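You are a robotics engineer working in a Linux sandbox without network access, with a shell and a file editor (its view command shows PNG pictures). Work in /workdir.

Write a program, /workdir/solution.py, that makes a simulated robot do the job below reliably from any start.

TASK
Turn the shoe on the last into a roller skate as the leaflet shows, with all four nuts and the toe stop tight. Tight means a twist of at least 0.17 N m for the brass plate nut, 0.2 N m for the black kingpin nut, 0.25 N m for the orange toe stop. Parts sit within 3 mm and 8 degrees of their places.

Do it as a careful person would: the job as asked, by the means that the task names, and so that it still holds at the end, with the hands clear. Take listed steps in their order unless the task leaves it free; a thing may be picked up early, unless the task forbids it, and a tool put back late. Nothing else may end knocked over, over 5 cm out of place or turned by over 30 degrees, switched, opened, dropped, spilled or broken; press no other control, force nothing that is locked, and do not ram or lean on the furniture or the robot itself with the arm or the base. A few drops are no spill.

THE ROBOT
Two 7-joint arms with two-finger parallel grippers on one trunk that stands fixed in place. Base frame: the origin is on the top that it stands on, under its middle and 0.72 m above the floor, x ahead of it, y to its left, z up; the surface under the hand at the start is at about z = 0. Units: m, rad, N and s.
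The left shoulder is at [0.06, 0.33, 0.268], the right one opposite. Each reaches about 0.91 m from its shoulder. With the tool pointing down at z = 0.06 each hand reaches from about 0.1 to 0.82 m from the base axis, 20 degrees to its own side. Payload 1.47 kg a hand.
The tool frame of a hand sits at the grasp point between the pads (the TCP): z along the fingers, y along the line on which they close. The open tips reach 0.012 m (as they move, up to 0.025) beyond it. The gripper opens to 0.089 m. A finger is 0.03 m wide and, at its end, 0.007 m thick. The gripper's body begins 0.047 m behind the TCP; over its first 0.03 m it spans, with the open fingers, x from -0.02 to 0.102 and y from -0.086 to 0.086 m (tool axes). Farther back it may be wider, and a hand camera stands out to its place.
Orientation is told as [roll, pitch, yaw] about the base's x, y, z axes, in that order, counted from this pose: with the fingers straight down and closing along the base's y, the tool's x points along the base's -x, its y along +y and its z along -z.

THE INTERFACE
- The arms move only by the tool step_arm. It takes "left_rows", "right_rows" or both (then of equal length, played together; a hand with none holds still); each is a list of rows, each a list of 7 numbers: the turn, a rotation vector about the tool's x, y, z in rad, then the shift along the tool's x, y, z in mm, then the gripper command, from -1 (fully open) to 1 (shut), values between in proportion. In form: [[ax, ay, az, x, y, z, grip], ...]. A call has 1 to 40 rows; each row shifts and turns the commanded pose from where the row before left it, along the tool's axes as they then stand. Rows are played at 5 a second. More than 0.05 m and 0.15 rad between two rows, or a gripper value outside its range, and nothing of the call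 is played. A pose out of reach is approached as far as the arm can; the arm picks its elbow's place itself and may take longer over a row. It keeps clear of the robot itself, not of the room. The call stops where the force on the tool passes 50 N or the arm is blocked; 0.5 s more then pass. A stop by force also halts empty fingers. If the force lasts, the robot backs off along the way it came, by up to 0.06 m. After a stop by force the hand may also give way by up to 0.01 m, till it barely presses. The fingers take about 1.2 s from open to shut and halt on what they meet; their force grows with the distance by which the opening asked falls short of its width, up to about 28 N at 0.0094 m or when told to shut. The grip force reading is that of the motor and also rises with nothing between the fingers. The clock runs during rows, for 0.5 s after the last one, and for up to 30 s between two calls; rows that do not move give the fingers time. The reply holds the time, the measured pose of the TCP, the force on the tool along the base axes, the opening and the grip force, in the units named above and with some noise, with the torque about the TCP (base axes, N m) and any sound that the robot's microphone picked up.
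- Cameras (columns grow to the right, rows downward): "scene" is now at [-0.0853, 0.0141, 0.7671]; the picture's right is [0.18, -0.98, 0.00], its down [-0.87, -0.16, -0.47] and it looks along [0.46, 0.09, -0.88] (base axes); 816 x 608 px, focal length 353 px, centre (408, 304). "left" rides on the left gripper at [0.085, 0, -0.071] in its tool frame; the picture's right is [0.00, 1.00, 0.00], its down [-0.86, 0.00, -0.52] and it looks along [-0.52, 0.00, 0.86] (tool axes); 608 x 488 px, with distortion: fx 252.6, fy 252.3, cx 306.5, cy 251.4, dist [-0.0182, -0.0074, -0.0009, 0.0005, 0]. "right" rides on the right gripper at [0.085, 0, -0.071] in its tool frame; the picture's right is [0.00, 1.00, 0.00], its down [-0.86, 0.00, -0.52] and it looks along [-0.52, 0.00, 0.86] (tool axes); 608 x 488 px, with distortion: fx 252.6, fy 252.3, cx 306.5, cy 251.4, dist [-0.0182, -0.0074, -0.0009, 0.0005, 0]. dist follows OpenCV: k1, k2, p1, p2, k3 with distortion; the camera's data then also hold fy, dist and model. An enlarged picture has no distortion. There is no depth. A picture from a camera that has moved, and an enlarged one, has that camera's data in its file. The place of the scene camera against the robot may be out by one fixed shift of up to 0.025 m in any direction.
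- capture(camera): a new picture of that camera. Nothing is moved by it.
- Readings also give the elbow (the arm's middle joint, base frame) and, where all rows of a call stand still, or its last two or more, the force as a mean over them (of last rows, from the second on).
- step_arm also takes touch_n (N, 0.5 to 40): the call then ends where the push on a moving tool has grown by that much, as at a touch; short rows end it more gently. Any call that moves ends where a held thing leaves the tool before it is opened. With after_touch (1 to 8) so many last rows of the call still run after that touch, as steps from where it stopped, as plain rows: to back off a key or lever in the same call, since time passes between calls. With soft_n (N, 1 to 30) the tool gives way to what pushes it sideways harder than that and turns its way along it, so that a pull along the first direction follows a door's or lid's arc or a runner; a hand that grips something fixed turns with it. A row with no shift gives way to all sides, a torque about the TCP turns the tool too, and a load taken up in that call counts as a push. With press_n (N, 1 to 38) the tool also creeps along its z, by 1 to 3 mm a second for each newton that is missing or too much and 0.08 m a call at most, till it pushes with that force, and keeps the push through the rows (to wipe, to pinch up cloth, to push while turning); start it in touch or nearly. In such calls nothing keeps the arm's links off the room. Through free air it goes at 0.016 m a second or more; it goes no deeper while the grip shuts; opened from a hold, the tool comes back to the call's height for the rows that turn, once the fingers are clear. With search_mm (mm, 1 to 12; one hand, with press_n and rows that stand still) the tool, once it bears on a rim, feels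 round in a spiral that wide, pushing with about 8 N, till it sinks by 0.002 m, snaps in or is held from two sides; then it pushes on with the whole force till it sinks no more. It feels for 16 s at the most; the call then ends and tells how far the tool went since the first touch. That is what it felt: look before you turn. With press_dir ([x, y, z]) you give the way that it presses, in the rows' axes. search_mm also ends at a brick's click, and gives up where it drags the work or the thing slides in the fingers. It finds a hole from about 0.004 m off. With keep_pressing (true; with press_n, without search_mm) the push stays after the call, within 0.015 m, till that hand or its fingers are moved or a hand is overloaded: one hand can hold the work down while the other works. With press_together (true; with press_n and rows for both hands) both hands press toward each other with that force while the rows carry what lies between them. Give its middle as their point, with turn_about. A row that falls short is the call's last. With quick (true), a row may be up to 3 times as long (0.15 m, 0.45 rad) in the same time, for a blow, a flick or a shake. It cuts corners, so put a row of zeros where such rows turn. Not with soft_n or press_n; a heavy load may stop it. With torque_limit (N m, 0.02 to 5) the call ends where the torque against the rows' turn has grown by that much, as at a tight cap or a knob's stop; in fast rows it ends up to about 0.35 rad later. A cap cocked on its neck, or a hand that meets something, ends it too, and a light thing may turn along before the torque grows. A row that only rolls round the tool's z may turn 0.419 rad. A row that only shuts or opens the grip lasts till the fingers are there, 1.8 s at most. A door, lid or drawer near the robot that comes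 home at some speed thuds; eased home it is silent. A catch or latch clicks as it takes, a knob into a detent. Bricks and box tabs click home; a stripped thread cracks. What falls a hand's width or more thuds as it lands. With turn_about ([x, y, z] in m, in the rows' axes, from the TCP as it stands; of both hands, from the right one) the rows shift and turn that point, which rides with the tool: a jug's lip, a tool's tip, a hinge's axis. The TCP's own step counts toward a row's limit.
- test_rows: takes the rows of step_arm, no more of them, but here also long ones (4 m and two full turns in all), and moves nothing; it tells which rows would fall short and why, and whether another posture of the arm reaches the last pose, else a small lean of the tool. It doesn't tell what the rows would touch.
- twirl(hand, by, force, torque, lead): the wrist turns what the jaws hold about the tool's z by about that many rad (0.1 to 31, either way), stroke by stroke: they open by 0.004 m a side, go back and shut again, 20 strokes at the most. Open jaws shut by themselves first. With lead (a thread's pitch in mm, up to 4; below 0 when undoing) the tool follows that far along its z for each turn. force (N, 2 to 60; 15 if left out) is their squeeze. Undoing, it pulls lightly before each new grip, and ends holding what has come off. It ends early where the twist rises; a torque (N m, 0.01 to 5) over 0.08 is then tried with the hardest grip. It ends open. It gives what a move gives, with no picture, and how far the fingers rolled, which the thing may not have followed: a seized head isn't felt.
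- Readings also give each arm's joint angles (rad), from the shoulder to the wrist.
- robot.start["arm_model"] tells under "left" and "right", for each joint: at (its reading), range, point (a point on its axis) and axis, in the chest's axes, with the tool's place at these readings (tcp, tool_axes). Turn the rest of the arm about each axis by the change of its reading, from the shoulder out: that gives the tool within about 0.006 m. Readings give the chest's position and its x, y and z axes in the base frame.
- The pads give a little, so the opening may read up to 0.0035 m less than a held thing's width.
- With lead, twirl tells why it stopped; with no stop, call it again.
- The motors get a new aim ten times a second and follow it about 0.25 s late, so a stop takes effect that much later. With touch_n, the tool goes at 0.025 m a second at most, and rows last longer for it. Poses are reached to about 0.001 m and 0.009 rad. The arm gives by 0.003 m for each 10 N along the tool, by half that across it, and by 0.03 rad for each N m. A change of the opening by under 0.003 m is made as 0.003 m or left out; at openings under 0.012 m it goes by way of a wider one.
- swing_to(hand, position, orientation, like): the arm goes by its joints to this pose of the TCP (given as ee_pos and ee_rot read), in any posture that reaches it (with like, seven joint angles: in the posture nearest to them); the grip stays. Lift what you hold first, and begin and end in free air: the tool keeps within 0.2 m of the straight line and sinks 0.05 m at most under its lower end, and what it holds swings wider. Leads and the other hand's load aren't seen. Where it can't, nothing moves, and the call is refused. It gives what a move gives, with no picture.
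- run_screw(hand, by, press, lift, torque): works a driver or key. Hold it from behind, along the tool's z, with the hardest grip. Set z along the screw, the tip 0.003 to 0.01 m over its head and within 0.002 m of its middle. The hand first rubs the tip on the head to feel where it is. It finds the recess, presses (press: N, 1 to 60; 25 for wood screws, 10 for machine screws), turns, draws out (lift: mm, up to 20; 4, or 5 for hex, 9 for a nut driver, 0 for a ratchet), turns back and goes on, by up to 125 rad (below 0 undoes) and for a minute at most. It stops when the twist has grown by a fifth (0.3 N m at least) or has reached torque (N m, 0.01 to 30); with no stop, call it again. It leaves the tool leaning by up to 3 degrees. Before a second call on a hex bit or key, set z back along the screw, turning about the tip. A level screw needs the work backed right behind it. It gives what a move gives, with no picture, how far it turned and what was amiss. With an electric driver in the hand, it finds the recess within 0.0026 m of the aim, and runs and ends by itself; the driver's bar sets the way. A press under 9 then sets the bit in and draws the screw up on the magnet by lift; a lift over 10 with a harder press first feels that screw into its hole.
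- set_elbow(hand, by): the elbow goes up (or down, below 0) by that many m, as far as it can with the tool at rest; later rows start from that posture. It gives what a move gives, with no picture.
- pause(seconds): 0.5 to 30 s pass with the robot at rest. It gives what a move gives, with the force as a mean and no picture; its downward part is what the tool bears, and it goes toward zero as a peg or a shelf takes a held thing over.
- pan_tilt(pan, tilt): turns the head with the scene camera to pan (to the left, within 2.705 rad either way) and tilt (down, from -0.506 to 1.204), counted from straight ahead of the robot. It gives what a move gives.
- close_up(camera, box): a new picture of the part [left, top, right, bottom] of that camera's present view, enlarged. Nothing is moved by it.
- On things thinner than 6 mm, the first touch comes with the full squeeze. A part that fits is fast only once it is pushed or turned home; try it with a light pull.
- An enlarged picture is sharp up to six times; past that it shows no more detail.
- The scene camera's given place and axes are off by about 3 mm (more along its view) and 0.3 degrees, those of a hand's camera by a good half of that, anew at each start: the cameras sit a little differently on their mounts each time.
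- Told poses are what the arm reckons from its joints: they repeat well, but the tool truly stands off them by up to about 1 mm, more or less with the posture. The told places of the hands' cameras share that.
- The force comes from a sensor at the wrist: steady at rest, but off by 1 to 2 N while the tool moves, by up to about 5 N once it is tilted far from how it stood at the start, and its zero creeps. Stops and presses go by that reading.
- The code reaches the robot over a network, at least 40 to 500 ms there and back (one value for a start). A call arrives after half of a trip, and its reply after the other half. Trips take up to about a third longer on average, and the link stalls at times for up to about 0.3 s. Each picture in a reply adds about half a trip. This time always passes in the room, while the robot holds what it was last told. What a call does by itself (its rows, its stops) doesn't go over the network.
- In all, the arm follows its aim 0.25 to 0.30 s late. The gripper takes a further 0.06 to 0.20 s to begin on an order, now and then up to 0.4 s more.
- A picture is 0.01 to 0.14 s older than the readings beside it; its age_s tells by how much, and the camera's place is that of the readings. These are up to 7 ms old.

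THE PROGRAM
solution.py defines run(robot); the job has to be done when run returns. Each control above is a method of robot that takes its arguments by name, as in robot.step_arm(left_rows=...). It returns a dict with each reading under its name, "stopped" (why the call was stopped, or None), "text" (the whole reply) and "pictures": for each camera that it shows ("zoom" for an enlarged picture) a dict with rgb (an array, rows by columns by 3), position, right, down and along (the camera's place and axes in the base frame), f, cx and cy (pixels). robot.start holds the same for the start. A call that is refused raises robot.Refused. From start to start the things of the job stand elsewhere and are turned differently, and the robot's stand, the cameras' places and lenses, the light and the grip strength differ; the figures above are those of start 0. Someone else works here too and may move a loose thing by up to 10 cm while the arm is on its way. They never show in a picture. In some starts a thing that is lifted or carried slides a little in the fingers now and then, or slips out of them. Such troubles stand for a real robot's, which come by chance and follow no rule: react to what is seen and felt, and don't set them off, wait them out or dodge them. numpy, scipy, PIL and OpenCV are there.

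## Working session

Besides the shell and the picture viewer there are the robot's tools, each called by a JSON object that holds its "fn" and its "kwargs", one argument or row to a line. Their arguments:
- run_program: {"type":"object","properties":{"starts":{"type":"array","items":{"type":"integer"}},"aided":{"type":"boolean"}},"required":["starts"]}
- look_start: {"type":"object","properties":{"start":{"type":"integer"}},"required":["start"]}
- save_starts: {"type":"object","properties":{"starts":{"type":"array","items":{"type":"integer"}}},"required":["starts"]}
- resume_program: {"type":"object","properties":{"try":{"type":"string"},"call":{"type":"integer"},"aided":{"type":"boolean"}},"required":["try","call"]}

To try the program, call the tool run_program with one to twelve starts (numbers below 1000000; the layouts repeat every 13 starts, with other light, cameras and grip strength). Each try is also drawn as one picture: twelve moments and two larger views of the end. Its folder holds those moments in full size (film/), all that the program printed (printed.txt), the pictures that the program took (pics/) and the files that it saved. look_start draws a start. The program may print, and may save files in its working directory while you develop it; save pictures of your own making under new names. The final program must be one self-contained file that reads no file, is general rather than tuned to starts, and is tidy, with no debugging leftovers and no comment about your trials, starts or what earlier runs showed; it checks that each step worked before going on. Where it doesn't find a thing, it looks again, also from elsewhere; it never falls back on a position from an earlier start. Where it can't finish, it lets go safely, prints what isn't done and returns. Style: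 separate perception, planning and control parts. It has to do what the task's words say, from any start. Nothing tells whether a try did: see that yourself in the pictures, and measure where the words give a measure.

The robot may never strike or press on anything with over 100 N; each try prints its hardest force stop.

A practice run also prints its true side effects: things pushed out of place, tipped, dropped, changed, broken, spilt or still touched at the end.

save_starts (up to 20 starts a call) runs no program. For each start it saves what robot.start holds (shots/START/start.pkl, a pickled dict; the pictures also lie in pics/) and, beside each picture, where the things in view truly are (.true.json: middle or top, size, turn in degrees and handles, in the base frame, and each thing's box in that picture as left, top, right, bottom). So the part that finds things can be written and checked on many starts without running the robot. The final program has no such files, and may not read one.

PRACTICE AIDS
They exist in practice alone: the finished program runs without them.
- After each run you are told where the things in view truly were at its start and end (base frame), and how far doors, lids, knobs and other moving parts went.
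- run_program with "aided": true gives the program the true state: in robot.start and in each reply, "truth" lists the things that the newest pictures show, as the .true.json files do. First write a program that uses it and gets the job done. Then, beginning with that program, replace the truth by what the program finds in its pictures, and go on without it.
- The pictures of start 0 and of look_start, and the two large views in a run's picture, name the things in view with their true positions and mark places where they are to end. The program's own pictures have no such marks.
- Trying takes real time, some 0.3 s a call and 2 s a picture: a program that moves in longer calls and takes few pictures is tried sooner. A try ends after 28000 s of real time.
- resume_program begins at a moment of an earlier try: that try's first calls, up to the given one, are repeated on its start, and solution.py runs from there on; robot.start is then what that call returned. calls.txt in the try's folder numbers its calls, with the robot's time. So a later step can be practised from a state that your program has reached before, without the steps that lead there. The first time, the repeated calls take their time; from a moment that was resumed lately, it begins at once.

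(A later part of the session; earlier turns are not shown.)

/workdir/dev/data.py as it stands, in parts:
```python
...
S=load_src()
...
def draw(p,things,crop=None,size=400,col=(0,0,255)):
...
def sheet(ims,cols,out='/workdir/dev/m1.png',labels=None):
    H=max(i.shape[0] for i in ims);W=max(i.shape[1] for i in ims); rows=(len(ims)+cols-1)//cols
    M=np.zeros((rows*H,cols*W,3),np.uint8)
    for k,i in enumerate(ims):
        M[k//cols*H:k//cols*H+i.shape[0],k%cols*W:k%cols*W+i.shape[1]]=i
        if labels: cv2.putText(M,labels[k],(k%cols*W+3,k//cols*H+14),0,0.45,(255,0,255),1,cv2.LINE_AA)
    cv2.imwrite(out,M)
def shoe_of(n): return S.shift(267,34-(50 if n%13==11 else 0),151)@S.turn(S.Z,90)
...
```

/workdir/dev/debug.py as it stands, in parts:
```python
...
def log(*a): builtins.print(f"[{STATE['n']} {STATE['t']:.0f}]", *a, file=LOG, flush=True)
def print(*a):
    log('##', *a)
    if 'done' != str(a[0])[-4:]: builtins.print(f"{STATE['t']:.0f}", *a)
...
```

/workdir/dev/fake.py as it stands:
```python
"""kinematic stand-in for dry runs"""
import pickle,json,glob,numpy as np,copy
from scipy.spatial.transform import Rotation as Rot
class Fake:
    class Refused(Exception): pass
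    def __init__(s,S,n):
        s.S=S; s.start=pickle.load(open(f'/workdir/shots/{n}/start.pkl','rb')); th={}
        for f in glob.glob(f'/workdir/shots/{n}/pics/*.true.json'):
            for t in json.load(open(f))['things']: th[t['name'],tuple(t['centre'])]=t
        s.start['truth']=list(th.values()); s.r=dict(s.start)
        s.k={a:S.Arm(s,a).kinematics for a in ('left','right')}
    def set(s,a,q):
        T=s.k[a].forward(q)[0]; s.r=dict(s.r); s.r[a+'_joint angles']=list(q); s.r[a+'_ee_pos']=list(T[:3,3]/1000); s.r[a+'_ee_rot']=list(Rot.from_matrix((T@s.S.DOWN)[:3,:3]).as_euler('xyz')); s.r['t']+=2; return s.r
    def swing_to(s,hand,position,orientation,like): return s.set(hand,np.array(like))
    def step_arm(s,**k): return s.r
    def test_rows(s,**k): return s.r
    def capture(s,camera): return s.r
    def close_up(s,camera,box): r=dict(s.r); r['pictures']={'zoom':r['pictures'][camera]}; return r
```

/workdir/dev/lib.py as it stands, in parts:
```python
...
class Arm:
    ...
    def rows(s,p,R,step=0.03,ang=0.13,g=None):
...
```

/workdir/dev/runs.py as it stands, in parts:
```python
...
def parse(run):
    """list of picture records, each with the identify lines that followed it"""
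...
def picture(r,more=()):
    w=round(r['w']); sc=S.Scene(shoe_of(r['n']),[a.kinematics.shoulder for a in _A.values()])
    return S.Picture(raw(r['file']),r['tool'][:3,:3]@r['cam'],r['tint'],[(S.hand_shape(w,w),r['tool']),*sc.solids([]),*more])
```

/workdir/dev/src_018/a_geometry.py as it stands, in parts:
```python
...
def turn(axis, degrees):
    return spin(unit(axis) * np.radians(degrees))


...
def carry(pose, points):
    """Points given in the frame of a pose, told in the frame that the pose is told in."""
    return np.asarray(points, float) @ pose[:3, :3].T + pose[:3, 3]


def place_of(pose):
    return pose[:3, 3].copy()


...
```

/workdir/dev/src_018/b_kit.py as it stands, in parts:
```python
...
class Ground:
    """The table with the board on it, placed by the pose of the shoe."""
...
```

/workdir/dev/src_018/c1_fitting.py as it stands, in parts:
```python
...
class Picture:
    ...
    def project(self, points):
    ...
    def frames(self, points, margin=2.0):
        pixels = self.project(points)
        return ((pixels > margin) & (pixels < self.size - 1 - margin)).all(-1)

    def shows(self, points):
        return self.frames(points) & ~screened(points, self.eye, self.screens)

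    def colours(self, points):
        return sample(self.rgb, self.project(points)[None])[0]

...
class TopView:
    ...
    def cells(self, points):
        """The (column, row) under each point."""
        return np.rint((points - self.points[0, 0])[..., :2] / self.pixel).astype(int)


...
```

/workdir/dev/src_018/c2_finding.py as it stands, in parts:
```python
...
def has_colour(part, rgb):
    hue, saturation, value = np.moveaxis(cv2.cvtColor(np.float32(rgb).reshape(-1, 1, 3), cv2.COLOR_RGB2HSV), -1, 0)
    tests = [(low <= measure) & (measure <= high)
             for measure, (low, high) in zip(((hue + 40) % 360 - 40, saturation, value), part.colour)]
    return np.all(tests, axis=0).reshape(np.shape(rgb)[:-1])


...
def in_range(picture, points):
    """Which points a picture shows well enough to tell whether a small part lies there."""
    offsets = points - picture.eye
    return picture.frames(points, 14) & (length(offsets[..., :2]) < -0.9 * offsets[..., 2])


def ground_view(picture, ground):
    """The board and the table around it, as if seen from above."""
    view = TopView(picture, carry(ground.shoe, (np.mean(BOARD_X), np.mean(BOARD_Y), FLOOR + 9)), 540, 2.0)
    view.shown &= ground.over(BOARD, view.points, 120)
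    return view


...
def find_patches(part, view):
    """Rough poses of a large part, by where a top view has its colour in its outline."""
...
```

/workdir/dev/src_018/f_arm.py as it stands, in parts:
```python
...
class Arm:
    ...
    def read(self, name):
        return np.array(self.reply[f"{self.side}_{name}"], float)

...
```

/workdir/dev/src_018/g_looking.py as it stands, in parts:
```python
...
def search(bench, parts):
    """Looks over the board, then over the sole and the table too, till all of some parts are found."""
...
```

```bash
cd /workdir; grep -n 'toe stop\|identify 1 at \[ *[34][0-9][0-9].[0-9] -3[3-9]' runs/018_start54/log.txt | cut -c1-200 | head -20; echo; grep 'identify.*-> brass' runs/018_start54/log.txt | cut -c1-170 | sed -n 8,30p; grep '##\|\] search' runs/018_start54/log.txt | cut -c1-150 | head -30; python3 - <<'E'
import json,glob
for t in json.load(open(glob.glob('/workdir/shots/2/**/*scene*.true.json',recursive=True)[0]))['things'] if 0 else []: pass
f=glob.glob('/workdir/shots/2/**/*scene*.true.json',recursive=True)[0]
d=json.load(open(f)); d=d if isinstance(d,list) else d.get('things',d)
for t in d:
    if 'toe' in t['name']: print(t)
E
```

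```text
98:[61 88] identify 1 at [ 394.6 -359.8   20. ] x1 -> None cpu 2.4
132:[82 116] identify 1 at [ 396.6 -357.8   20. ] x1 -> None cpu 2.3
589:[337 391] identify 1 at [ 408.6 -371.8   20. ] x1 -> toe stop [ 418.9 -361.9   27. ] tilt 0 hd 0 q 0.61 ERR [-1.1  0.1 -0. ] true tilt 0 yaw -30.0 cpu 0.5
673:[392 473] identify 1 at [ 384.6 -361.8   20. ] x1 -> None cpu 1.8
675:[393 473] identify 1 at [ 418.9 -361.9   27. ] x1 -> toe stop [ 419.2 -361.7   27. ] tilt 0 hd 0 q 0.77 ERR [-0.8  0.3  0. ] true tilt 0 yaw -30.0 cpu 0.5
876:[546 780] identify 1 at [ 419.2 -361.7   27. ] x1 -> toe stop [ 419.5 -361.8   27. ] tilt 0 hd 0 q 0.53 ERR [-0.5  0.2  0. ] true tilt 0 yaw -30.0 cpu 0.5
888:[553 789] identify 1 at [ 386.6 -363.8   20. ] x1 -> None cpu 2.3
890:[554 789] identify 1 at [ 419.5 -361.8   27. ] x1 -> toe stop [ 419.  -361.7   27. ] tilt 0 hd 0 q 0.62 ERR [-1.   0.3  0. ] true tilt 0 yaw -30.0 cpu 0.6
1393:[1006 1732] ## Not done: brass nut at the toe, red cushion at the heel, red cushion at the toe, truck at the heel, truck at the toe, white cushion at the heel, white cushion at the toe, retainer 

[187 236] identify 6 at [430.8 406.9  17. ] x1 -> brass nut [431.3 406.   17. ] tilt 0 hd 0 q 0.91 ERR [ 0.3  0.  -0. ] true tilt 0 yaw -152.0 cpu 0.7
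[224 266] identify 6 at [304.9 -77.2 160. ] x1 -> brass nut [292.6 -82.2 161.3] tilt 90 hd -2 q 0.44 ERR [-138.4 -488.2  144.3] true tilt 0 yaw -152.0 cpu 0.5
[241 266] identify 6 at [306.9  94.8 160. ] x1 -> brass nut [301.2  92.7 162. ] tilt 82 hd 84 q 0.39 ERR [-129.8 -313.3  145. ] true tilt 0 yaw -152.0 cpu 0.6
[284 317] identify 6 at [234.9   2.8 160. ] x1 -> brass nut [236.    3.  161.2] tilt 90 hd -5 q 0.56 ERR [-195.  -403.   144.2] true tilt 0 yaw -152.0 cpu 0.5
[424 529] identify 6 at [431.3 406.   17. ] x1 -> brass nut [431.1 406.6  17. ] tilt 0 hd 0 q 0.92 ERR [0.1 0.6 0. ] true tilt 0 yaw -152.0 cpu 0.2
[427 534] identify 6 at [431.1 406.6  17. ] x2 -> brass nut [431.1 406.6  17. ] tilt 0 hd 0 q 0.97 ERR [0.1 0.6 0. ] true tilt 0 yaw -152.0 cpu 0.4
[506 696] identify 6 at [364.7 484.3  10.4] x1 -> brass nut [364.3 484.3  10.3] tilt 90 hd -21 q 0.81 ERR [0.3 0.3 0.3] true tilt 90 yaw 179.0 cpu 0.2
[509 709] identify 6 at [364.3 484.3  10.3] x2 -> brass nut [364.5 483.2   5.1] tilt 90 hd 166 q 0.62 ERR [ 0.5 -0.8 -4.9] true tilt 90 yaw 179.0 cpu 0.4
[511 717] identify 6 at [364.5 483.2   5.1] x2 -> brass nut [364.3 484.3  10.3] tilt 91 hd -159 q 0.80 ERR [0.3 0.3 0.3] true tilt 90 yaw 179.0 cpu 0.4
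[513 724] identify 6 at [364.3 484.3  10.3] x2 -> brass nut [364.3 485.2  10.3] tilt 90 hd -171 q 0.58 ERR [0.3 1.2 0.3] true tilt 90 yaw 179.0 cpu 0.4
[571 816] identify 6 at [346.9 526.8  20. ] x1 -> brass nut [341.2 532.2   6. ] tilt 0 hd 0 q 0.95 ERR [0.2 1.2 0. ] true tilt 180 yaw -59.0 cpu 0.3
[578 819] identify 6 at [341.2 532.2   6. ] x1 -> brass nut [340.8 531.5   6. ] tilt 0 hd 0 q 0.67 ERR [-0.2  0.5  0. ] true tilt 180 yaw -59.0 cpu 0.3
[581 828] identify 6 at [340.8 531.5   6. ] x2 -> brass nut [340.8 531.4   6. ] tilt 0 hd 0 q 0.67 ERR [-0.2  0.4  0. ] true tilt 180 yaw -59.0 cpu 0.4
[341 391] search 18 known; missing [] cpu 176.6
[355 417] ## plate: the plate left the fingers
[367 434] search 17 known; missing [] cpu 5.1
[382 458] ## FORCED DROP plate [405.8  40.6 197.3]
[384 462] ## plate: the plate left the fingers
[394 473] search 17 known; missing [] cpu 5.0
[415 513] ## plate: done
[486 665] ## brass nut at the heel: done
[494 675] ## brass nut at the toe: the brass nut is no longer where it was seen
[523 739] ## brass nut at the toe: the brass nut left the fingers
[571 816] search 13 known; missing [] cpu 25.3
[678 1044] ## brass nut at the toe: the brass nut at the toe does not get tight
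[689 1061] ## brass nut at the toe: the fingers met something on their way to the brass nut
[785 1267] ## brass nut at the toe: the brass nut at the toe does not get tight
[796 1283] ## brass nut at the toe: the fingers met something on their way to the brass nut
[890 1491] ## brass nut at the toe: the brass nut at the toe does not get tight
[901 1508] ## brass nut at the toe: the fingers met something on their way to the brass nut
[995 1715] ## brass nut at the toe: the brass nut at the toe does not get tight
[1006 1732] ## brass nut at the toe: the fingers met something on their way to the brass nut
[1006 1732] ## Stopped: the brass nut at the toe could not be fitted.
[1006 1732] ## Not done: brass nut at the toe, red cushion at the heel, red cushion at the toe, truck at the heel, truck at the toe, white cushion at 
{'name': 'green toe spacer', 'centre': [0.184, -0.127, 0.016], 'size': [0.022, 0.021, 0.01], 'yaw': 84.0, 'tilt': 0, 'foot_top_z': [0.011, 0.021], 'box': [468, 351, 481, 364]}
{'name': 'orange toe stop', 'centre': [0.42, -0.362, 0.027], 'size': [0.042, 0.042, 0.032], 'yaw': -30.0, 'tilt': 0, 'foot_top_z': [0.011, 0.043], 'box': [566, 239, 588, 259]}
```

```bash
cd /workdir/dev; cat > t_a.py <<'E'
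from runs import *
recs=parse('018_start54')
ims=[]
for r in recs:
    if r['wide'] and r['call'] in (40,56,60,80):
        p=picture(r); g=S.Ground(shoe_of(54)); v=S.ground_view(p,g)
        m=(S.has_colour(S.TOE_STOP,v.rgb)&v.shown)
        c=v.cells(np.array([420,-362,20.]))
        sl=(slice(max(c[1]-60,0),c[1]+60),slice(c[0]-60,c[0]+60))
        a=np.clip(v.rgb[sl][...,::-1],0,255).astype(np.uint8); b=np.repeat((m[sl]*255).astype(np.uint8)[...,None],3,2)
        ims+= [cv2.resize(a,None,fx=2.5,fy=2.5),cv2.resize(b,None,fx=2.5,fy=2.5)]
        hsv=cv2.cvtColor(v.rgb,cv2.COLOR_RGB2HSV)
        print(r['call'],[S.place_of(x) for x in S.find_patches(S.TOE_STOP,v)], hsv[c[1],c[0]], hsv[c[1]-25,c[0]],p.eye)
sheet(ims,4)
E
python3 t_a.py
```

```text
40 [array([263., -42.,  20.]), array([261.,  84.,  20.]), array([265.,  20.,  20.])] [163.8   0.1  82.5] [ 49.8   0.8 224. ] [ 424.1 -106.5  350.8]
56 [array([ 419., -370.,   20.])] [ 33.1   0.6 167. ] [ 35.1   0.3 167.2] [ 377.2 -180.7  347.2]
60 [array([ 419., -364.,   20.])] [ 35.8   0.6 167.2] [ 48.9   0.2 151.2] [ 209.3 -149.3  347.5]
80 [array([ 419., -362.,   20.])] [ 33.9   0.6 167.3] [ 70.4   0.2 172.8] [ 195.8 -307.6  278.2]
```

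View /workdir/dev/m1.png

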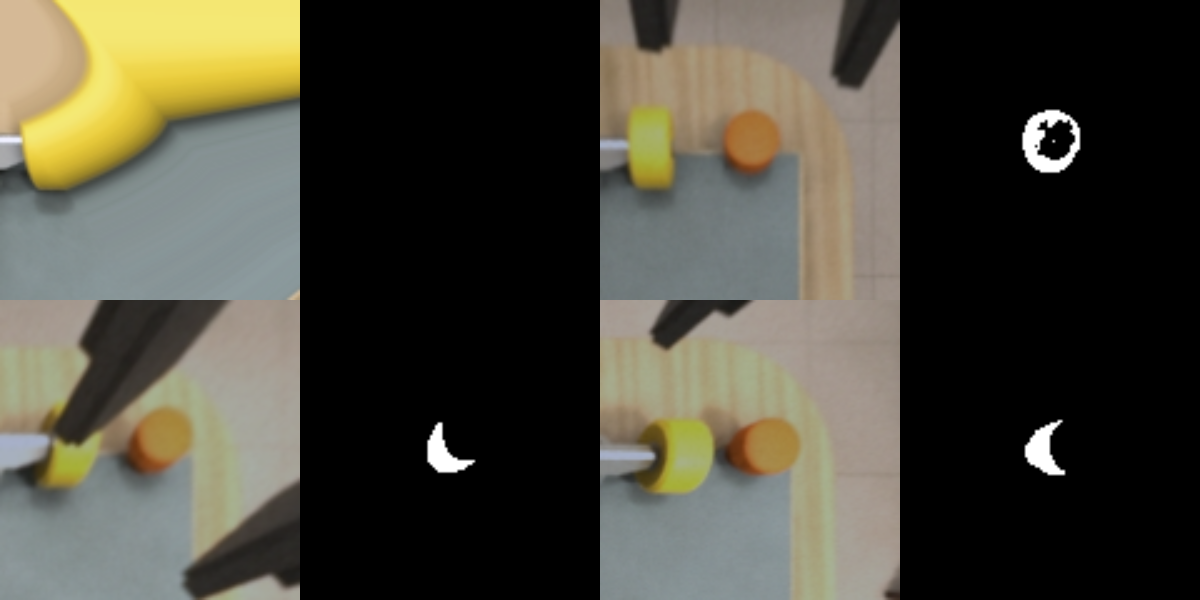

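```bash
cd /workdir/dev; cat > t_a.py <<'E'
from runs import *
def truth(n):
    out=[]
    for f in glob.glob(f'/workdir/shots/{n%13}/**/*.true.json',recursive=True):
        d=json.load(open(f)); d=d if isinstance(d,list) else d.get('things',d)
        for t in d:
            if not any(t['name']==o['name'] and t['centre']==o['centre'] for o in out): out.append(t)
    return out
for run in sorted(os.listdir('/workdir/runs')):
    if not run.startswith(('015','017','018')): continue
    try: recs=parse(run)
    except Exception as e: print(run,'skip'); continue
    n=recs[0]['n']; T=truth(n); rows={k:[] for k in ('toe','wheel','wood')}
    for r in recs:
        if r['wide'] and r['side'] and 30<r['t']<130:
            p=picture(r)
            pts={'toe':[np.array(t['centre'])*1000+(0,0,15) for t in T if t['name']=='orange toe stop'],
                 'wheel':[np.array(t['centre'])*1000+S.turn(S.Z,t['yaw'])[:3,1]*47*s+(0,0,26) for t in T if t['name']=='skate truck' for s in (-1,1)],
                 'wood':[np.array([x,y,0.]) for x,y in ((485,-200),(485,200),(140,-150),(300,-410),(300,520),(485,0))]}
            for k in pts:
                for c in pts[k]:
                    if S.in_range(p,c) and p.shows(c[None])[0]:
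                        col=p.colours(c+np.array([[0,0,0],[3,0,0],[-3,0,0],[0,3,0],[0,-3,0.]])); h=cv2.cvtColor(col[None],cv2.COLOR_RGB2HSV)[0]; rows[k].append(np.median(h,0))
    def f(a):
        a=np.array(a); return '-' if not len(a) else f"h{np.percentile(a[:,0],10):.0f}-{np.percentile(a[:,0],90):.0f} s{np.percentile(a[:,1],10):.2f}-{np.percentile(a[:,1],90):.2f}"
    print(run[-7:],*(f"{k} {f(v)}" for k,v in rows.items()))
E
python3 t_a.py
```

```text
start26 toe h24-24 s0.69-0.72 wheel h47-50 s0.46-0.63 wood h29-32 s0.28-0.34
start27 toe h26-26 s0.72-0.72 wheel h51-55 s0.55-0.66 wood h33-50 s0.29-0.66
start28 toe h25-25 s0.70-0.71 wheel h48-51 s0.58-0.71 wood h32-33 s0.29-0.33
start29 toe h22-23 s0.72-0.73 wheel h46-47 s0.63-0.71 wood h29-33 s0.30-0.35
start30 toe h26-29 s0.63-0.72 wheel h51-67 s0.46-0.64 wood h34-51 s0.27-0.36
start31 toe h25-25 s0.75-0.75 wheel h46-48 s0.66-0.71 wood h31-36 s0.30-0.43
start32 toe h25-26 s0.72-0.75 wheel h49-53 s0.59-0.73 wood h33-36 s0.27-0.35
start33 toe h25-27 s0.62-0.70 wheel h53-62 s0.37-0.59 wood h35-36 s0.27-0.31
start34 toe h16-19 s0.95-0.97 wheel h44-48 s0.59-0.66 wood h30-33 s0.29-0.35
start35 toe h23-24 s0.71-0.73 wheel h47-50 s0.54-0.70 wood h31-46 s0.28-0.68
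start37 toe h26-26 s0.69-0.69 wheel h51-61 s0.46-0.57 wood h32-186 s0.10-0.30
start38 toe h26-26 s0.67-0.67 wheel h48-55 s0.44-0.62 wood h32-34 s0.28-0.33
start39 toe h26-27 s0.70-0.71 wheel h49-58 s0.47-0.65 wood h31-34 s0.29-0.32
start40 toe h25-25 s0.73-0.73 wheel h47-50 s0.65-0.71 wood h33-48 s0.28-0.68
start41 toe h25-25 s0.72-0.72 wheel h47-50 s0.60-0.70 wood h30-34 s0.30-0.34
start42 toe h24-26 s0.67-0.71 wheel h52-55 s0.51-0.59 wood h32-34 s0.28-0.32
start43 toe h25-25 s0.73-0.73 wheel h47-49 s0.58-0.70 wood h32-34 s0.27-0.35
start44 toe h25-25 s0.75-0.75 wheel h47-51 s0.62-0.70 wood h32-35 s0.30-0.37
start45 toe h24-25 s0.72-0.74 wheel h48-55 s0.60-0.72 wood h29-39 s0.28-0.35
start46 toe h24-25 s0.72-0.73 wheel h47-49 s0.57-0.72 wood h33-35 s0.30-0.36
start47 toe h22-22 s0.99-0.99 wheel h48-53 s0.46-0.63 wood h30-34 s0.27-0.33
start48 toe h27-27 s0.67-0.70 wheel h54-59 s0.50-0.60 wood h35-36 s0.30-0.33
start50 toe h28-28 s0.64-0.64 wheel h55-61 s0.41-0.56 wood h32-192 s0.10-0.29
start51 toe h27-27 s0.65-0.65 wheel h51-62 s0.39-0.61 wood h32-48 s0.20-0.32
start52 toe h26-26 s0.70-0.73 wheel h51-56 s0.47-0.59 wood h33-35 s0.29-0.33
start53 toe h24-25 s0.70-0.74 wheel h49-55 s0.49-0.68 wood h32-49 s0.24-0.39
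start54 toe h33-36 s0.59-0.63 wheel h52-70 s0.33-0.69 wood h34-62 s0.19-0.32
start55 toe h25-25 s0.70-0.71 wheel h49-56 s0.53-0.64 wood h35-36 s0.28-0.31
start56 toe h25-25 s0.72-0.72 wheel h46-54 s0.58-0.71 wood h31-35 s0.30-0.34
start57 toe h26-26 s0.72-0.72 wheel h47-53 s0.58-0.69 wood h32-33 s0.29-0.35
start58 toe h27-28 s0.69-0.71 wheel h48-55 s0.56-0.71 wood h31-36 s0.29-0.34
start59 toe h25-30 s0.67-0.71 wheel h49-50 s0.56-0.69 wood h32-33 s0.28-0.33
start60 toe h21-24 s0.92-0.98 wheel h48-55 s0.48-0.62 wood h32-35 s0.28-0.33
start61 toe h26-27 s0.68-0.68 wheel h51-53 s0.60-0.63 wood h35-36 s0.29-0.34
start63 toe h25-25 s0.75-0.75 wheel h51-61 s0.38-0.60 wood h32-36 s0.15-0.33
start64 toe h25-30 s0.66-0.72 wheel h50-63 s0.46-0.61 wood h32-35 s0.28-0.32
```

```bash
cd /workdir; for s in 56 60 61; do echo == $s; grep '##' runs/018_start$s/log.txt | grep -v ': done' | cut -c1-130 | tail -16; done; ls runs/018_start56/film | head -30; grep 'identify.*-> plate' runs/018_start60/log.txt | cut -c1-170 | tail -5
```

```text
== 56
[183 388] ## brass nut at the toe: the brass nut is no longer where it was seen
[298 627] ## FORCED DROP red cushion at the toe [345.8 166.5 284.6]
[300 630] ## red cushion at the toe: the red cushion left the fingers
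[612 1256] ## FORCED DROP black nut at the toe [328.3 160.5 250.3]
[614 1259] ## black nut at the toe: the black nut left the fingers
[630 1285] ## black nut at the toe: there is no way to take the black nut
[641 1337] ## black nut at the toe: there is no way to take the black nut
[799 1581] ## black nut at the toe: the black nut is no longer where it was seen
[1058 1895] ## black nut at the toe: the black nut is no longer where it was seen
[1137 2006] ## black nut at the toe: the black nut is no longer where it was seen
[1250 2171] ## black nut at the toe: the black nut is no longer where it was seen
[1443 2422] ## black nut at the toe: the black nut is no longer where it was seen
[1563 2597] ## black nut at the toe: the black nut is no longer where it was seen
[1675 2762] ## black nut at the toe: the black nut is no longer where it was seen
[1675 2762] ## Stopped: the black nut at the toe could not be fitted.
[1675 2762] ## Not done: black nut at the toe, green spacer, toe stop.
== 60
[137 187] ## FORCED DROP plate [377.6  24.8 282.4]
[139 190] ## plate: the plate left the fingers
[157 214] ## plate: there is no way to take the plate
[164 225] ## plate: there is no way to take the plate
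[557 595] ## plate: there is no way to take the plate
[564 609] ## plate: there is no way to take the plate
[929 984] ## plate: there is no way to take the plate
[940 997] ## plate: there is no way to take the plate
[1334 1402] ## plate: there is no way to take the plate
[1342 1415] ## plate: there is no way to take the plate
[1744 1829] ## plate: there is no way to take the plate
[1744 1829] ## Stopped: the plate could not be fitted.
[1744 1829] ## Not done: plate, brass nut at the heel, brass nut at the toe, red cushion at the heel, red cushion at the toe, truc
== 61
[160 313] ## FORCED DROP brass nut at the toe [417.9  87.6 151.1]
[162 316] ## brass nut at the toe: the brass nut left the fingers
[297 582] ## FORCED DROP red cushion at the heel [269.  -25.  231.5]
[299 585] ## red cushion at the heel: the red cushion left the fingers
[677 1093] ## red cushion at the heel: the red cushion met something above its pin
[1042 1594] ## red cushion at the heel: the red cushion met something above its pin
[1416 2097] ## red cushion at the heel: the red cushion met something above its pin
[1804 2622] ## red cushion at the heel: the red cushion met something above its pin
[2195 3151] ## red cushion at the heel: the red cushion met something above its pin
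[2580 3652] ## red cushion at the heel: the red cushion met something above its pin
[2979 4183] ## red cushion at the heel: the red cushion met something above its pin
[3365 4705] ## red cushion at the heel: the red cushion met something above its pin
[3763 5262] ## red cushion at the heel: the red cushion met something above its pin
[3763 5262] ## Stopped: the red cushion at the heel could not be fitted.
[3763 5262] ## Not done: red cushion at the heel, red cushion at the toe, truck at the heel, truck at the toe, white cushion at th
00_0s.png
01_52s.png
02_132s.png
03_225s.png
04_451s.png
05_704s.png
06_967s.png
07_1194s.png
08_1634s.png
09_2010s.png
10_2606s.png
11_2768s.png
[940 997] identify 1 at [374.9  23.1  12. ] x1 -> plate [375.5  23.2  21.2] tilt 5 hd 88 q 0.52 ERR [ 5.8 -1.9  5.1] true tilt 16 yaw 88.0 cpu 0.8
[1334 1402] identify 1 at [375.5  23.2  21.2] x1 -> plate [374.9  24.6  20.1] tilt 7 hd 88 q 0.58 ERR [ 4.4 -0.2  3.7] true tilt 16 yaw 88.0 cpu 0.8
[1341 1415] identify 1 at [375.7 -33.8  20. ] x1 -> plate [375.3  25.3  13.6] tilt 4 hd -92 q 0.52 ERR [  4.5 -44.8  -3.5] true tilt 16 yaw 88.0 cpu 0.7
[1342 1415] identify 1 at [374.9  24.6  20.1] x1 -> plate [375.   23.5  20.9] tilt 5 hd 88 q 0.50 ERR [ 5.2 -1.6  4.8] true tilt 16 yaw 88.0 cpu 0.7
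[1744 1829] identify 1 at [375.   23.5  20.9] x1 -> plate [374.6  24.8  20.4] tilt 5 hd 88 q 0.56 ERR [ 4.9 -0.   4.1] true tilt 16 yaw 88.0 cpu 0.8
```

```bash
cd /workdir/dev; cat > t_a.py <<'E'
from runs import *
ims=[];lab=[]
for run,calls in (('018_start56',(612,632)),('018_start60',(139,165)),('018_start61',(299,316))):
    recs=[r for r in parse(run) if calls[0]<=r['call']<=calls[1] and not r['wide']]
    print(run,[(r['call'],[i[:100] for i in r['ids']][:1]) for r in recs if any(k in ' '.join(r['ids']) for k in ('-> black','-> plate','find_on_pin'))])
    recs=[r for r in recs if any(k in ' '.join(r['ids']) for k in ('-> black','-> plate','find_on_pin'))][-2:]
    for r in recs: ims.append(cv2.resize(cv2.imread(r['file']),None,fx=.66,fy=.66)); lab.append(f"{run[-2:]} {r['call']}")
sheet(ims,3,labels=lab)
E
python3 t_a.py
```

```text
018_start56 [(620, ['find_on_pin black nut at the toe [-0.3  0.2  1.7] [ 0.2 -0.9 -0. ] q 0.10 ERR [ -2.8 116.7   1.4] tr']), (622, ['find_on_pin black nut at the toe [-0.3  0.1 -1.1] [ 0.2  0.1 -0. ] q 0.10 ERR [ -2.8 116.7  -1.4] tr']), (625, ['identify 2 at [330.2 166.6  20. ] x1 -> black nut [330.  161.5  17.3] tilt 0 hd 0 q 1.01 ERR [0.  0.']), (630, ['identify 2 at [330.  161.5  17.3] x1 -> black nut [329.1 161.8  17.3] tilt 0 hd 0 q 0.73 ERR [-0.9  '])]
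018_start60 [(141, ['find_on_pin plate [-0.3 -0.1 -0.7] [-0.   0.1 -1. ] q 0.20 ERR [-99.7   9.2 133.8] true tilt 16 yaw ']), (143, ['find_on_pin plate [ 0.5 -0.2  0.2] [-0.3 -1.9 -0.3] q 0.18 ERR [-100.     8.9  135.4] true tilt 16 y']), (151, ['identify 1 at [375.9  21.9  20. ] x1 -> plate [375.   24.   20.2] tilt 9 hd 88 q 0.63 ERR [ 3.4 -1.1']), (157, ['identify 1 at [375.   24.   20.2] x1 -> plate [374.7  25.3  21.6] tilt 2 hd 88 q 0.59 ERR [6.8 0.4 5']), (159, ['find_on_pin plate [ 0.7 -0.1  2.2] [-0.2 -1.5 -0. ] q 0.19 ERR [-100.     9.3  137.3] true tilt 16 y']), (161, ['find_on_pin plate [ 0.2 -0.   8.2] [ 0.4 -1.2 -0.6] q 0.19 ERR [-99.6   9.  143.2] true tilt 16 yaw ']), (164, ['identify 1 at [374.7  25.3  21.6] x1 -> plate [375.4  23.3  19.8] tilt 5 hd 88 q 0.55 ERR [ 5.6 -1.3'])]
018_start61 [(306, ['find_on_pin red cushion at the heel [-0.1 -0.  40.8] [-0.2  0.5 -0. ] q 0.13 ERR [-2.1 -3.2  0.2] tr']), (308, ['find_on_pin red cushion at the heel [ 0.1  0.  34.9] [-0.2 -0.4  0. ] q 0.17 ERR [-2.2 -3.  -5.7] tr'])]
```

View /workdir/dev/m1.png

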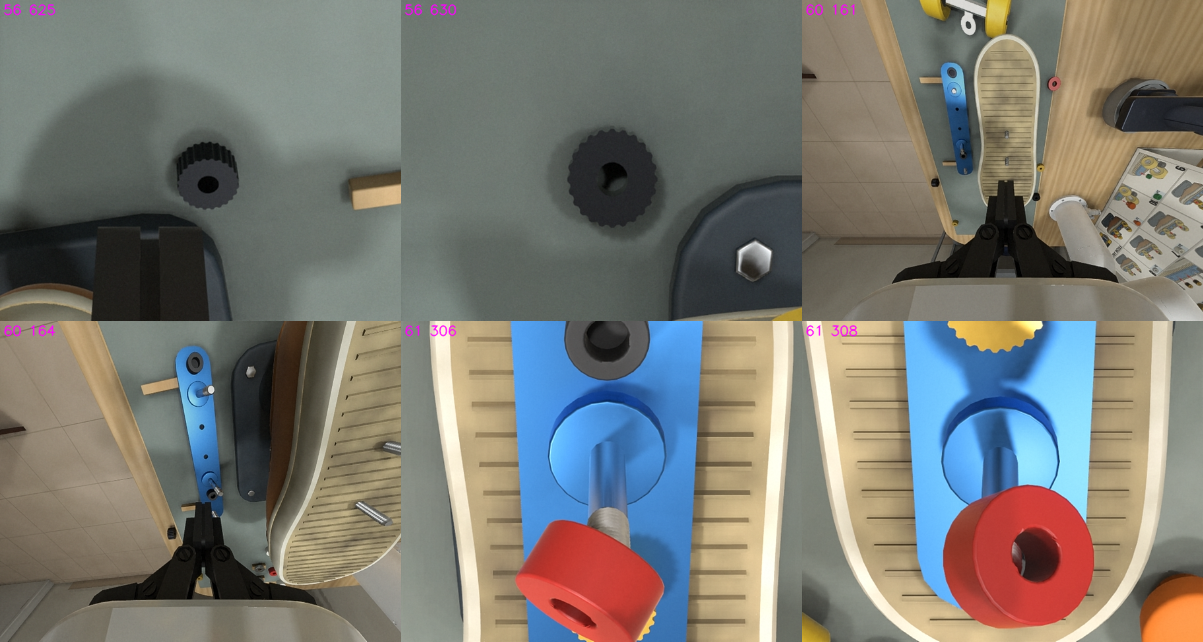

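```bash
cd /workdir; python3 - <<'E'
import glob,re
for f in sorted(glob.glob('runs/01[578]_start*/log.txt')):
    L=open(f).read().split('\n')
    for i,l in enumerate(L):
        if 'left the fingers' in l and '##' in l and not any('FORCED' in x for x in L[i-4:i]):
            moves=[x for x in L[max(0,i-14):i] if re.search(r'\. (swing|step_)',x)]
            print(f[5:16],l[:70].split('##')[1][:28])
            k=max([j for j,x in enumerate(moves) if re.search(r'step_ . 1 ',x)] or [0])
            for x in moves[k:][-4:]:
                m=re.match(r'\[(\d+) (\d+)\]\s+\. (\w+) (.) (\d+) [^\[]*(\[[^\]]*\]).* w ([\d.]+) j7 \S+ (.*)',x)
                print('     ',m[2],m[3],m[5],re.sub(r'\s+',' ',m[6]),m[7],m[8][:60])
E
```

```text
015_start35  truck at the toe: the truck
      503 swing 0 [253.6 115.4 275.1] 13.9 
      505 step_ 3 [252. 114.9 252.1] 13.9 
      508 step_ 15 [252. 114.7 231.4] 13.9 STOP 10 (right hand): touch; the
      509 step_ 5 [252.2 115. 228.4] 0.0 STOP 4 (right hand): the held thing left the tool; the comma
015_start37  truck at the toe: the truck
      1101 step_ 1 [ 204.3 -194.5 60.5] 15.8  stops so far: 1
      1102 step_ 2 [ 204.3 -194.7 74.9] 15.1  stops so far: 1
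      1104 step_ 3 [ 204.5 -194. 121.4] 0.0 STOP 3 (left hand): the held thing left the tool; the comman
017_start39  truck at the toe: the truck
      558 step_ 2 [ 454.7 -346.1 70.4] 14.0 
      560 step_ 3 [ 454.6 -346.6 114.9] 14.0 
      561 swing 0 [ 454.7 -347.5 319.8] 14.0 
      565 swing 0 [401.8 -33.9 297.4] 0.0 stopped (right hand): the held thing left the tool; the comm
017_start41  truck at the heel: the truc
      554 step_ 2 [ 284.7 -369.3 70.9] 14.5 
      556 step_ 3 [ 284.6 -369.3 116. ] 14.5 
      557 swing 0 [ 315.6 -375.2 319.7] 14.5 
      559 swing 0 [ 342.9 -308.4 314. ] 0.0 stopped (right hand): the held thing left the tool; the comm
017_start43  brass nut at the toe: the b
      285 step_ 1 [230.8 303.4 41. ] 20.8 
      287 step_ 2 [230. 303.5 55.4] 20.8 
      288 step_ 3 [230.3 303.6 99.9] 0.0 STOP 3 (left hand): the held thing left the tool; the comman
017_start44  toe stop: the toe stop left
      1376 step_ 5 [267. 168.2 213.4] 41.5  the right tool went since the first touch: [-0.0004, -0.000
      1377 step_ 3 [262.3 147.8 239.8] 41.5 
      1379 swing 0 [252.7 118.8 268.4] 41.5 
      1381 swing 0 [273. 133.7 316.3] 7.1 stopped (right hand): the held thing left the tool; the comm
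017_start46  brass nut at the toe: the b
      278 step_ 1 [173.1 194.8 42.5] 20.8 
      279 step_ 2 [172.9 194.8 57.2] 20.8 
      281 step_ 3 [173.1 194.6 102.2] 0.0 STOP 3 (left hand): the held thing left the tool; the comman
017_start46  red cushion at the heel: th
      504 step_ 2 [240.9 434.1 54.8] 23.7 
      505 step_ 3 [241. 433.8 99.5] 23.7 
      507 swing 0 [286.1 459.5 319.8] 23.7 
      509 swing 0 [373.7 322.1 303.4] 0.0 stopped (left hand): the held thing left the tool; the comma
017_start51  black nut at the heel: the 
      851 step_ 1 [261.1 -24.1 231.6] 23.5 STOP 1 (left hand): touch; the c
      868 step_ 5 [260.7 -23.2 230.4] 23.5  the left tool went since the first touch: [-0.0003, 0.0007,
      870 step_ 2 [259.5 -20.5 266.7] 0.0 STOP 2 (left hand): the held thing left the tool; the comman
017_start51  black nut at the heel: the 
      1051 step_ 2 [419.6 240.5 53.2] 24.5 
      1052 step_ 3 [419.1 240.8 99. ] 24.5 
      1054 swing 0 [419.2 240.1 320.5] 24.5 
      1056 swing 0 [365.9 84.6 284.7] 0.0 stopped (left hand): the held thing left the tool; the comma
018_start52  truck at the heel: the truc
      513 step_ 1 [ 372.4 -194.5 58.2] 14.4 
      514 step_ 2 [ 372.8 -194.7 73.9] 14.4 
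      515 step_ 3 [ 372.8 -194.7 79. ] 0.0 STOP 1 (right hand): the held thing left the tool; the comma
018_start53  plate: the plate left the f
      196 step_ 1 [412.5 43.3 45.6] 40.0 
      197 step_ 2 [412.2 43.2 61. ] 40.0 
      198 step_ 3 [412.1 43.9 106.1] 40.0 
      199 swing 0 [423.2 35.6 238.9] 11.2 stopped (left hand): the held thing left the tool; the comma
018_start54  plate: the plate left the f
      414 step_ 1 [411.6 44.2 46.6] 40.0 
      415 step_ 2 [411.1 43.5 60.9] 40.0 
      417 step_ 3 [411.8 43.9 106.9] 22.0 STOP 3 (right hand): the held thing left the tool; the comma
018_start54  brass nut at the toe: the b
      735 step_ 2 [364.5 498.8 44.4] 20.8 
      736 step_ 3 [364.9 498.8 89.9] 20.8 Traceback (most recent call last):
  File "<stdin>", line 11, in <module>
TypeError: 'NoneType' object is not subscriptable
```

```bash
cd /workdir/dev; cat > t_a.py <<'E'
from runs import *
# side views of the shoe: wide hand pictures with the eye low and beside the shoe
best=[]
for run in ('018_start56','018_start61','018_start60'):
    for r in parse(run):
        if r['wide'] and r['side']:
            e=S.carry(r['tool'],S.CAMERA_PLACE); d=e-(267,50,90)
            p=picture(r)
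            if p.frames(np.array([[267,-80,90.],[267,170,90.],[267,50,11.]]),10).all():
                best.append((d[2]/np.hypot(*d[:2]),run,r['call'],e,r))
best.sort(key=lambda b:b[0]); ims=[];lab=[];seen=[]
for b in best:
    az=np.degrees(np.arctan2(b[3][1]-50,b[3][0]-267))
    if all(abs((az-a+180)%360-180)>35 for a in seen) and len(ims)<6:
        seen.append(az); p=picture(b[4]); ims.append(draw(p,[(S.SHOE,shoe_of(56))],crop=1.15,size=420)); lab.append(f"{b[1][-2:]} {b[2]} {b[3].round()}")
sheet(ims,3,labels=lab)
E
python3 t_a.py
```

```text
(no output)
```

View /workdir/dev/m1.png

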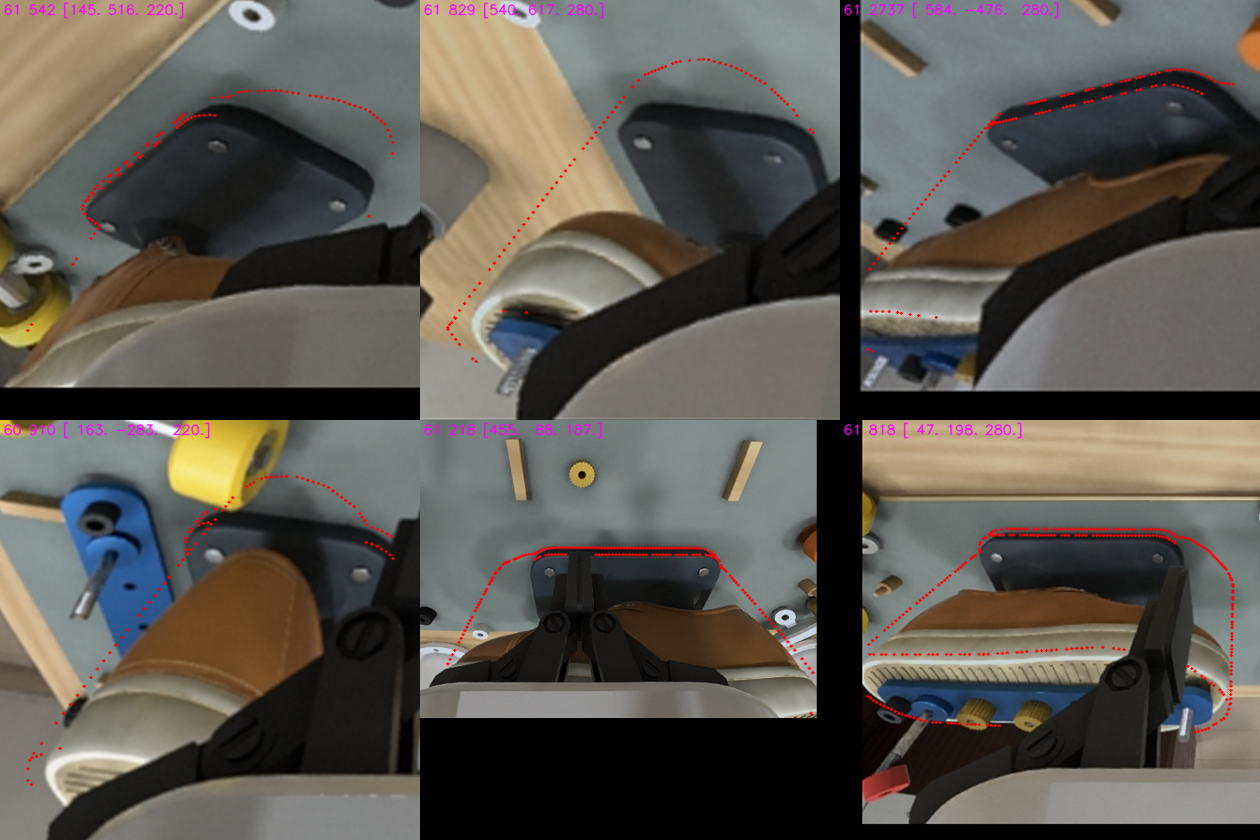

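```bash
cd /workdir/dev; cat > t_a.py <<'E'
from runs import *
xs=np.arange(-150,171,4.);ys=np.arange(-76,77,4.);zs=np.arange(-138,1,4.)
G=np.stack(np.meshgrid(xs,ys,zs,indexing='ij'),-1); W=S.carry(shoe_of(60),G)
free=np.zeros(G.shape[:3]); free2=free.copy(); n=0
for r in parse('018_start60'):
    if r['wide'] and r['side']:
        p=picture(r); hsv=cv2.cvtColor(cv2.GaussianBlur(p.rgb,(0,0),.7),cv2.COLOR_RGB2HSV); h,s,v=np.moveaxis(hsv,-1,0)
        board=(h>105)&(h<190)&(s>0.03)&(s<0.25)&(v>70)&(v<170)
        base=(h>195)&(h<240)&(s>0.15)&(s<0.45)&(v>45)&(v<100)
        uv=np.rint(p.project(W)).astype(int); ok=p.frames(W)&(((W-p.eye)@p.axes[2])>50); uv=np.clip(uv,0,p.size-1)
        for m,f in ((board,free),(base,free2)):
            m=cv2.erode(m.astype(np.uint8),np.ones((3,3))); f+=ok*m[uv[...,1],uv[...,0]]
        n+=1
print(n)
for name,solid in (('not board',free<2),('not board or base',free+free2<2)):
    print(name)
    for k in range(len(zs)-1,-1,-3):
        row=[]
        for i in range(0,len(xs),5):
            j=np.nonzero(solid[i,:,k])[0]; row.append('   .   ' if not len(j) else f"{ys[j.min()]:3.0f}{ys[j.max()]:+3.0f} ")
        print(f"{zs[k]:5.0f}",''.join(row))
print('     ',''.join(f"{x:6.0f} " for x in xs[::5]))
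E
python3 t_a.py
```

```text
185
not board
   -2    .      .   -28+28 -36+36 -40+40 -40+40 -36+44 -36+44 -40+44 -44+44 -48+48 -52+48 -48+48 -48+44 -36+28    .      .   
  -14    .     4 +4 -32+32 -40+40 -40+40 -40+44 -44+44 -44+44 -40+44 -48+48 -52+48 -52+48 -48+48 -48+44 -44+36 -28+20    .   
  -26    .    -4+16 -32+32 -40+40 -44+40 -44+44 -44+44 -44+72 -44+48 -48+48 -52+48 -52+52 -52+48 -48+44 -44+40 -32+20    .   
  -38    .     0+16 -32+32 -40+40 -44+40 -44+44 -44+48 -44+48 -44+48 -52+48 -52+48 -48+48 -48+48 -44+44 -40+32 -28+16    .   
  -50    .     4 +8 -32+32 -36+36 -44+40 -48+52 -48+48 -48+52 -48+52 -44+52 -48+44 -44+44 -44+44 -40+36 -32+28 -20+16    .   
  -62    .     8 +8 -28+28 -36+36 -36+40 -52+52 -52+52 -52+52 -52+52 -56+52 -44+40 -40+44 -40+36 -32+28 -24+20 -12+12    .   
  -74    .      .   -24+28 -36+36 -52+40 -52+56 -52+52 -52+52 -52+56 -56+56 -60+56 -36+36 -32+28 -20+24 -16+12  -4+12    .   
  -86 -12 -8    .   -20+24 -32+32 -52+52 -56+52 -56+56 -56+56 -56+56 -60+56 -60+56 -36+36 -28+24 -12+16  -4 +8   4 +8    .   
  -98 -32 -4    .   -16+20 -32+32 -52+56 -56+56 -56+56 -60+56 -56+56 -60+56 -64+56 -60+56 -28+16   0 +8    .      .      .   
 -110 -32 +0    .   -12+16 -48+44 -56+60 -60+56 -60+60 -60+60 -60+60 -64+60 -64+60 -64+60 -52+48    .      .      .      .   
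 -122 -32 -4    .    -4 +4 -56+52 -60+60 -64+60 -64+60 -64+60 -60+60 -64+60 -64+60 -64+60 -60+56    .      .      .      .   
 -134 -32 -4    .     0 +0 -56+52 -64+60 -64+60 -64+60 -64+60 -64+60 -64+60 -64+60 -64+60 -60+56 -40+28    .      .      .   
not board or base
   -2    .      .   -28+28 -36+36 -40+40 -40+40 -36+44 -36+44 -40+44 -44+44 -48+48 -52+48 -48+48 -48+44 -36+28    .      .   
  -14    .     4 +4 -32+32 -40+40 -40+40 -40+44 -40+44 -40+44 -40+44 -48+48 -52+48 -52+48 -48+48 -48+44 -44+36 -28+20    .   
  -26    .    -4+16 -32+32 -40+40 -44+40 -40+44 -44+44 -40+44 -44+44 -44+48 -52+48 -52+48 -52+48 -48+44 -44+40 -32+20    .   
  -38    .     0+16 -32+32 -40+36 -40+40 -40+40 -40+40 -40+44 -40+44 -44+48 -48+48 -48+48 -48+48 -44+44 -40+32 -28+16    .   
  -50    .     4 +8 -32+32 -36+36 -40+40 -44+40 -40+40 -40+40 -40+44 -40+44 -44+44 -44+44 -44+44 -40+36 -32+28 -20+12    .   
  -62    .     8 +8 -28+28 -36+36 -36+36 -40+40 -40+40 -36+40 -36+40 -40+40 -44+40 -40+40 -40+36 -32+28 -24+16 -12 -4    .   
  -74    .      .   -24+24 -36+32 -36+36 -40+36 -36+36 -32+36 -36+36 -36+40 -36+36 -36+32 -32+24 -20+16 -16+12  -4+12    .   
  -86 -12 -8    .   -20+24 -32+28 -36+32 -36+36 -32+32 -32+32 -32+32 -32+36 -32+36 -32+32 -12+12  -4 +4   8 +8   4 +8    .   
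  -98 -32 -4    .   -16+20 -28+24 -32+32 -32+32 -32+32 -28+32 -28+32 -28+32 -28+32 -24+32 -20-16    .      .      .      .   
 -110 -32 +0    .   -12 +8 -20+24 -28+28 -28+28 -24+28 -24+28 -24+28 -24+28 -20 +8 -20 +8 -16 +8    .      .      .      .   
 -122 -32 -4    .    -4 +4 -16+20 -16+20 -12+20 -20+24 -16+24 -20+24 -20+24 -12+24  -8+24 -48+44    .      .      .      .   
 -134 -32 -4    .     0 +0  -8+12  -4+12   0+12  -4+16 -64+16 -64+16 -64+16 -64+20 -64+20   4+16   8+20    .      .      .   
        -150   -130   -110    -90    -70    -50    -30    -10     10     30     50     70     90    110    130    150    170 
```

```bash
cd /workdir/dev; cat t_chain.py | head -50; cat fake.py | head -30
```

```text
from data import *
from fake import Fake
np.set_printoptions(precision=1,suppress=True,linewidth=190)
P=pickle.load(open('/workdir/dev/poses.pkl','rb'))
def droop(T): return np.degrees(np.arctan2(-T[2,0],T[2,2]))
n=13
r=Fake(S,0); arms=[S.Arm(r,s) for s in ('left','right')]
def chain(part,seat,pose):
    sc=S.Scene(shoe_of(n),[a.kinematics.shoulder for a in arms]); sc.fitted=S.LEAFLET[:S.LEAFLET.index(seat)]
    sc.loose=[S.Thing(getattr(S,k),T,q) for k,T,q in P[n] if sc.wanted(getattr(S,k)) and getattr(S,k) is not part]
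    pose=S.shift(z=-sc.ground.gap(part.shape,pose))@pose; out=[]; t0=time.time()
    for i in range(6):
        th=S.Thing(part,pose); best=None
        for a in sorted(arms,key=lambda a:abs(a.kinematics.shoulder[1]-th.place[1])):
            room=S.Room(a.kinematics,sc.ground,sc.solids(sc.loose)+[(arms[a is arms[0]].parked,np.eye(4))])
            q=a.parking; g=S.best_grasp(room,th,seat,sc.place_for(seat),q)
            if g is not None and (best is None or g.cost+2<best[0].cost): best=g,room,a
            if g is not None and g.cost<7: break
        if best is None: out.append('NONE'); break
        g,room,a=best
        out.append(f"[{droop(pose) if part is S.TRUCK else S.tilt_of(pose):.0f}] {a.side[0]} c{g.cost:.1f} tilt{S.tilt_of(g.tool@S.DOWN):.0f} w{g.load.width:.0f}")
        if next(S.seatings(room,seat,sc.place_for(seat),g.load,a.parking),None): out.append('direct'); break
        p=next(S.put_downs(room,g.load,th.place),None)
        if p is None: out.append('STUCK'); break
        pose=p[0]@g.load.pose; pose=S.shift(z=-sc.ground.gap(part.shape,pose))@pose
    return ' > '.join(out)+f' {time.time()-t0:.0f}s'
if __name__=='__main__':
  for at,yaw in (((390,-235),-150),((373,-40),-40),((380,130),20),((230,-200),80)):
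    for d in (-40,-90,-130,-172,-200,-235):
        print(at,yaw,chain(S.TRUCK,S.TOE_TRUCK,S.shift(*at,40)@S.turn(S.Z,yaw)@S.turn(S.Y,d)),flush=True)
"""kinematic stand-in for dry runs"""
import pickle,json,glob,numpy as np,copy
from scipy.spatial.transform import Rotation as Rot
class Fake:
    class Refused(Exception): pass
    def __init__(s,S,n):
        s.S=S; s.start=pickle.load(open(f'/workdir/shots/{n}/start.pkl','rb')); th={}
        for f in glob.glob(f'/workdir/shots/{n}/pics/*.true.json'):
            for t in json.load(open(f))['things']: th[t['name'],tuple(t['centre'])]=t
        s.start['truth']=list(th.values()); s.r=dict(s.start)
        s.k={a:S.Arm(s,a).kinematics for a in ('left','right')}
    def set(s,a,q):
        T=s.k[a].forward(q)[0]; s.r=dict(s.r); s.r[a+'_joint angles']=list(q); s.r[a+'_ee_pos']=list(T[:3,3]/1000); s.r[a+'_ee_rot']=list(Rot.from_matrix((T@s.S.DOWN)[:3,:3]).as_euler('xyz')); s.r['t']+=2; return s.r
    def swing_to(s,hand,position,orientation,like): return s.set(hand,np.array(like))
    def step_arm(s,**k): return s.r
    def test_rows(s,**k): return s.r
    def capture(s,camera): return s.r
    def close_up(s,camera,box): r=dict(s.r); r['pictures']={'zoom':r['pictures'][camera]}; return r
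```

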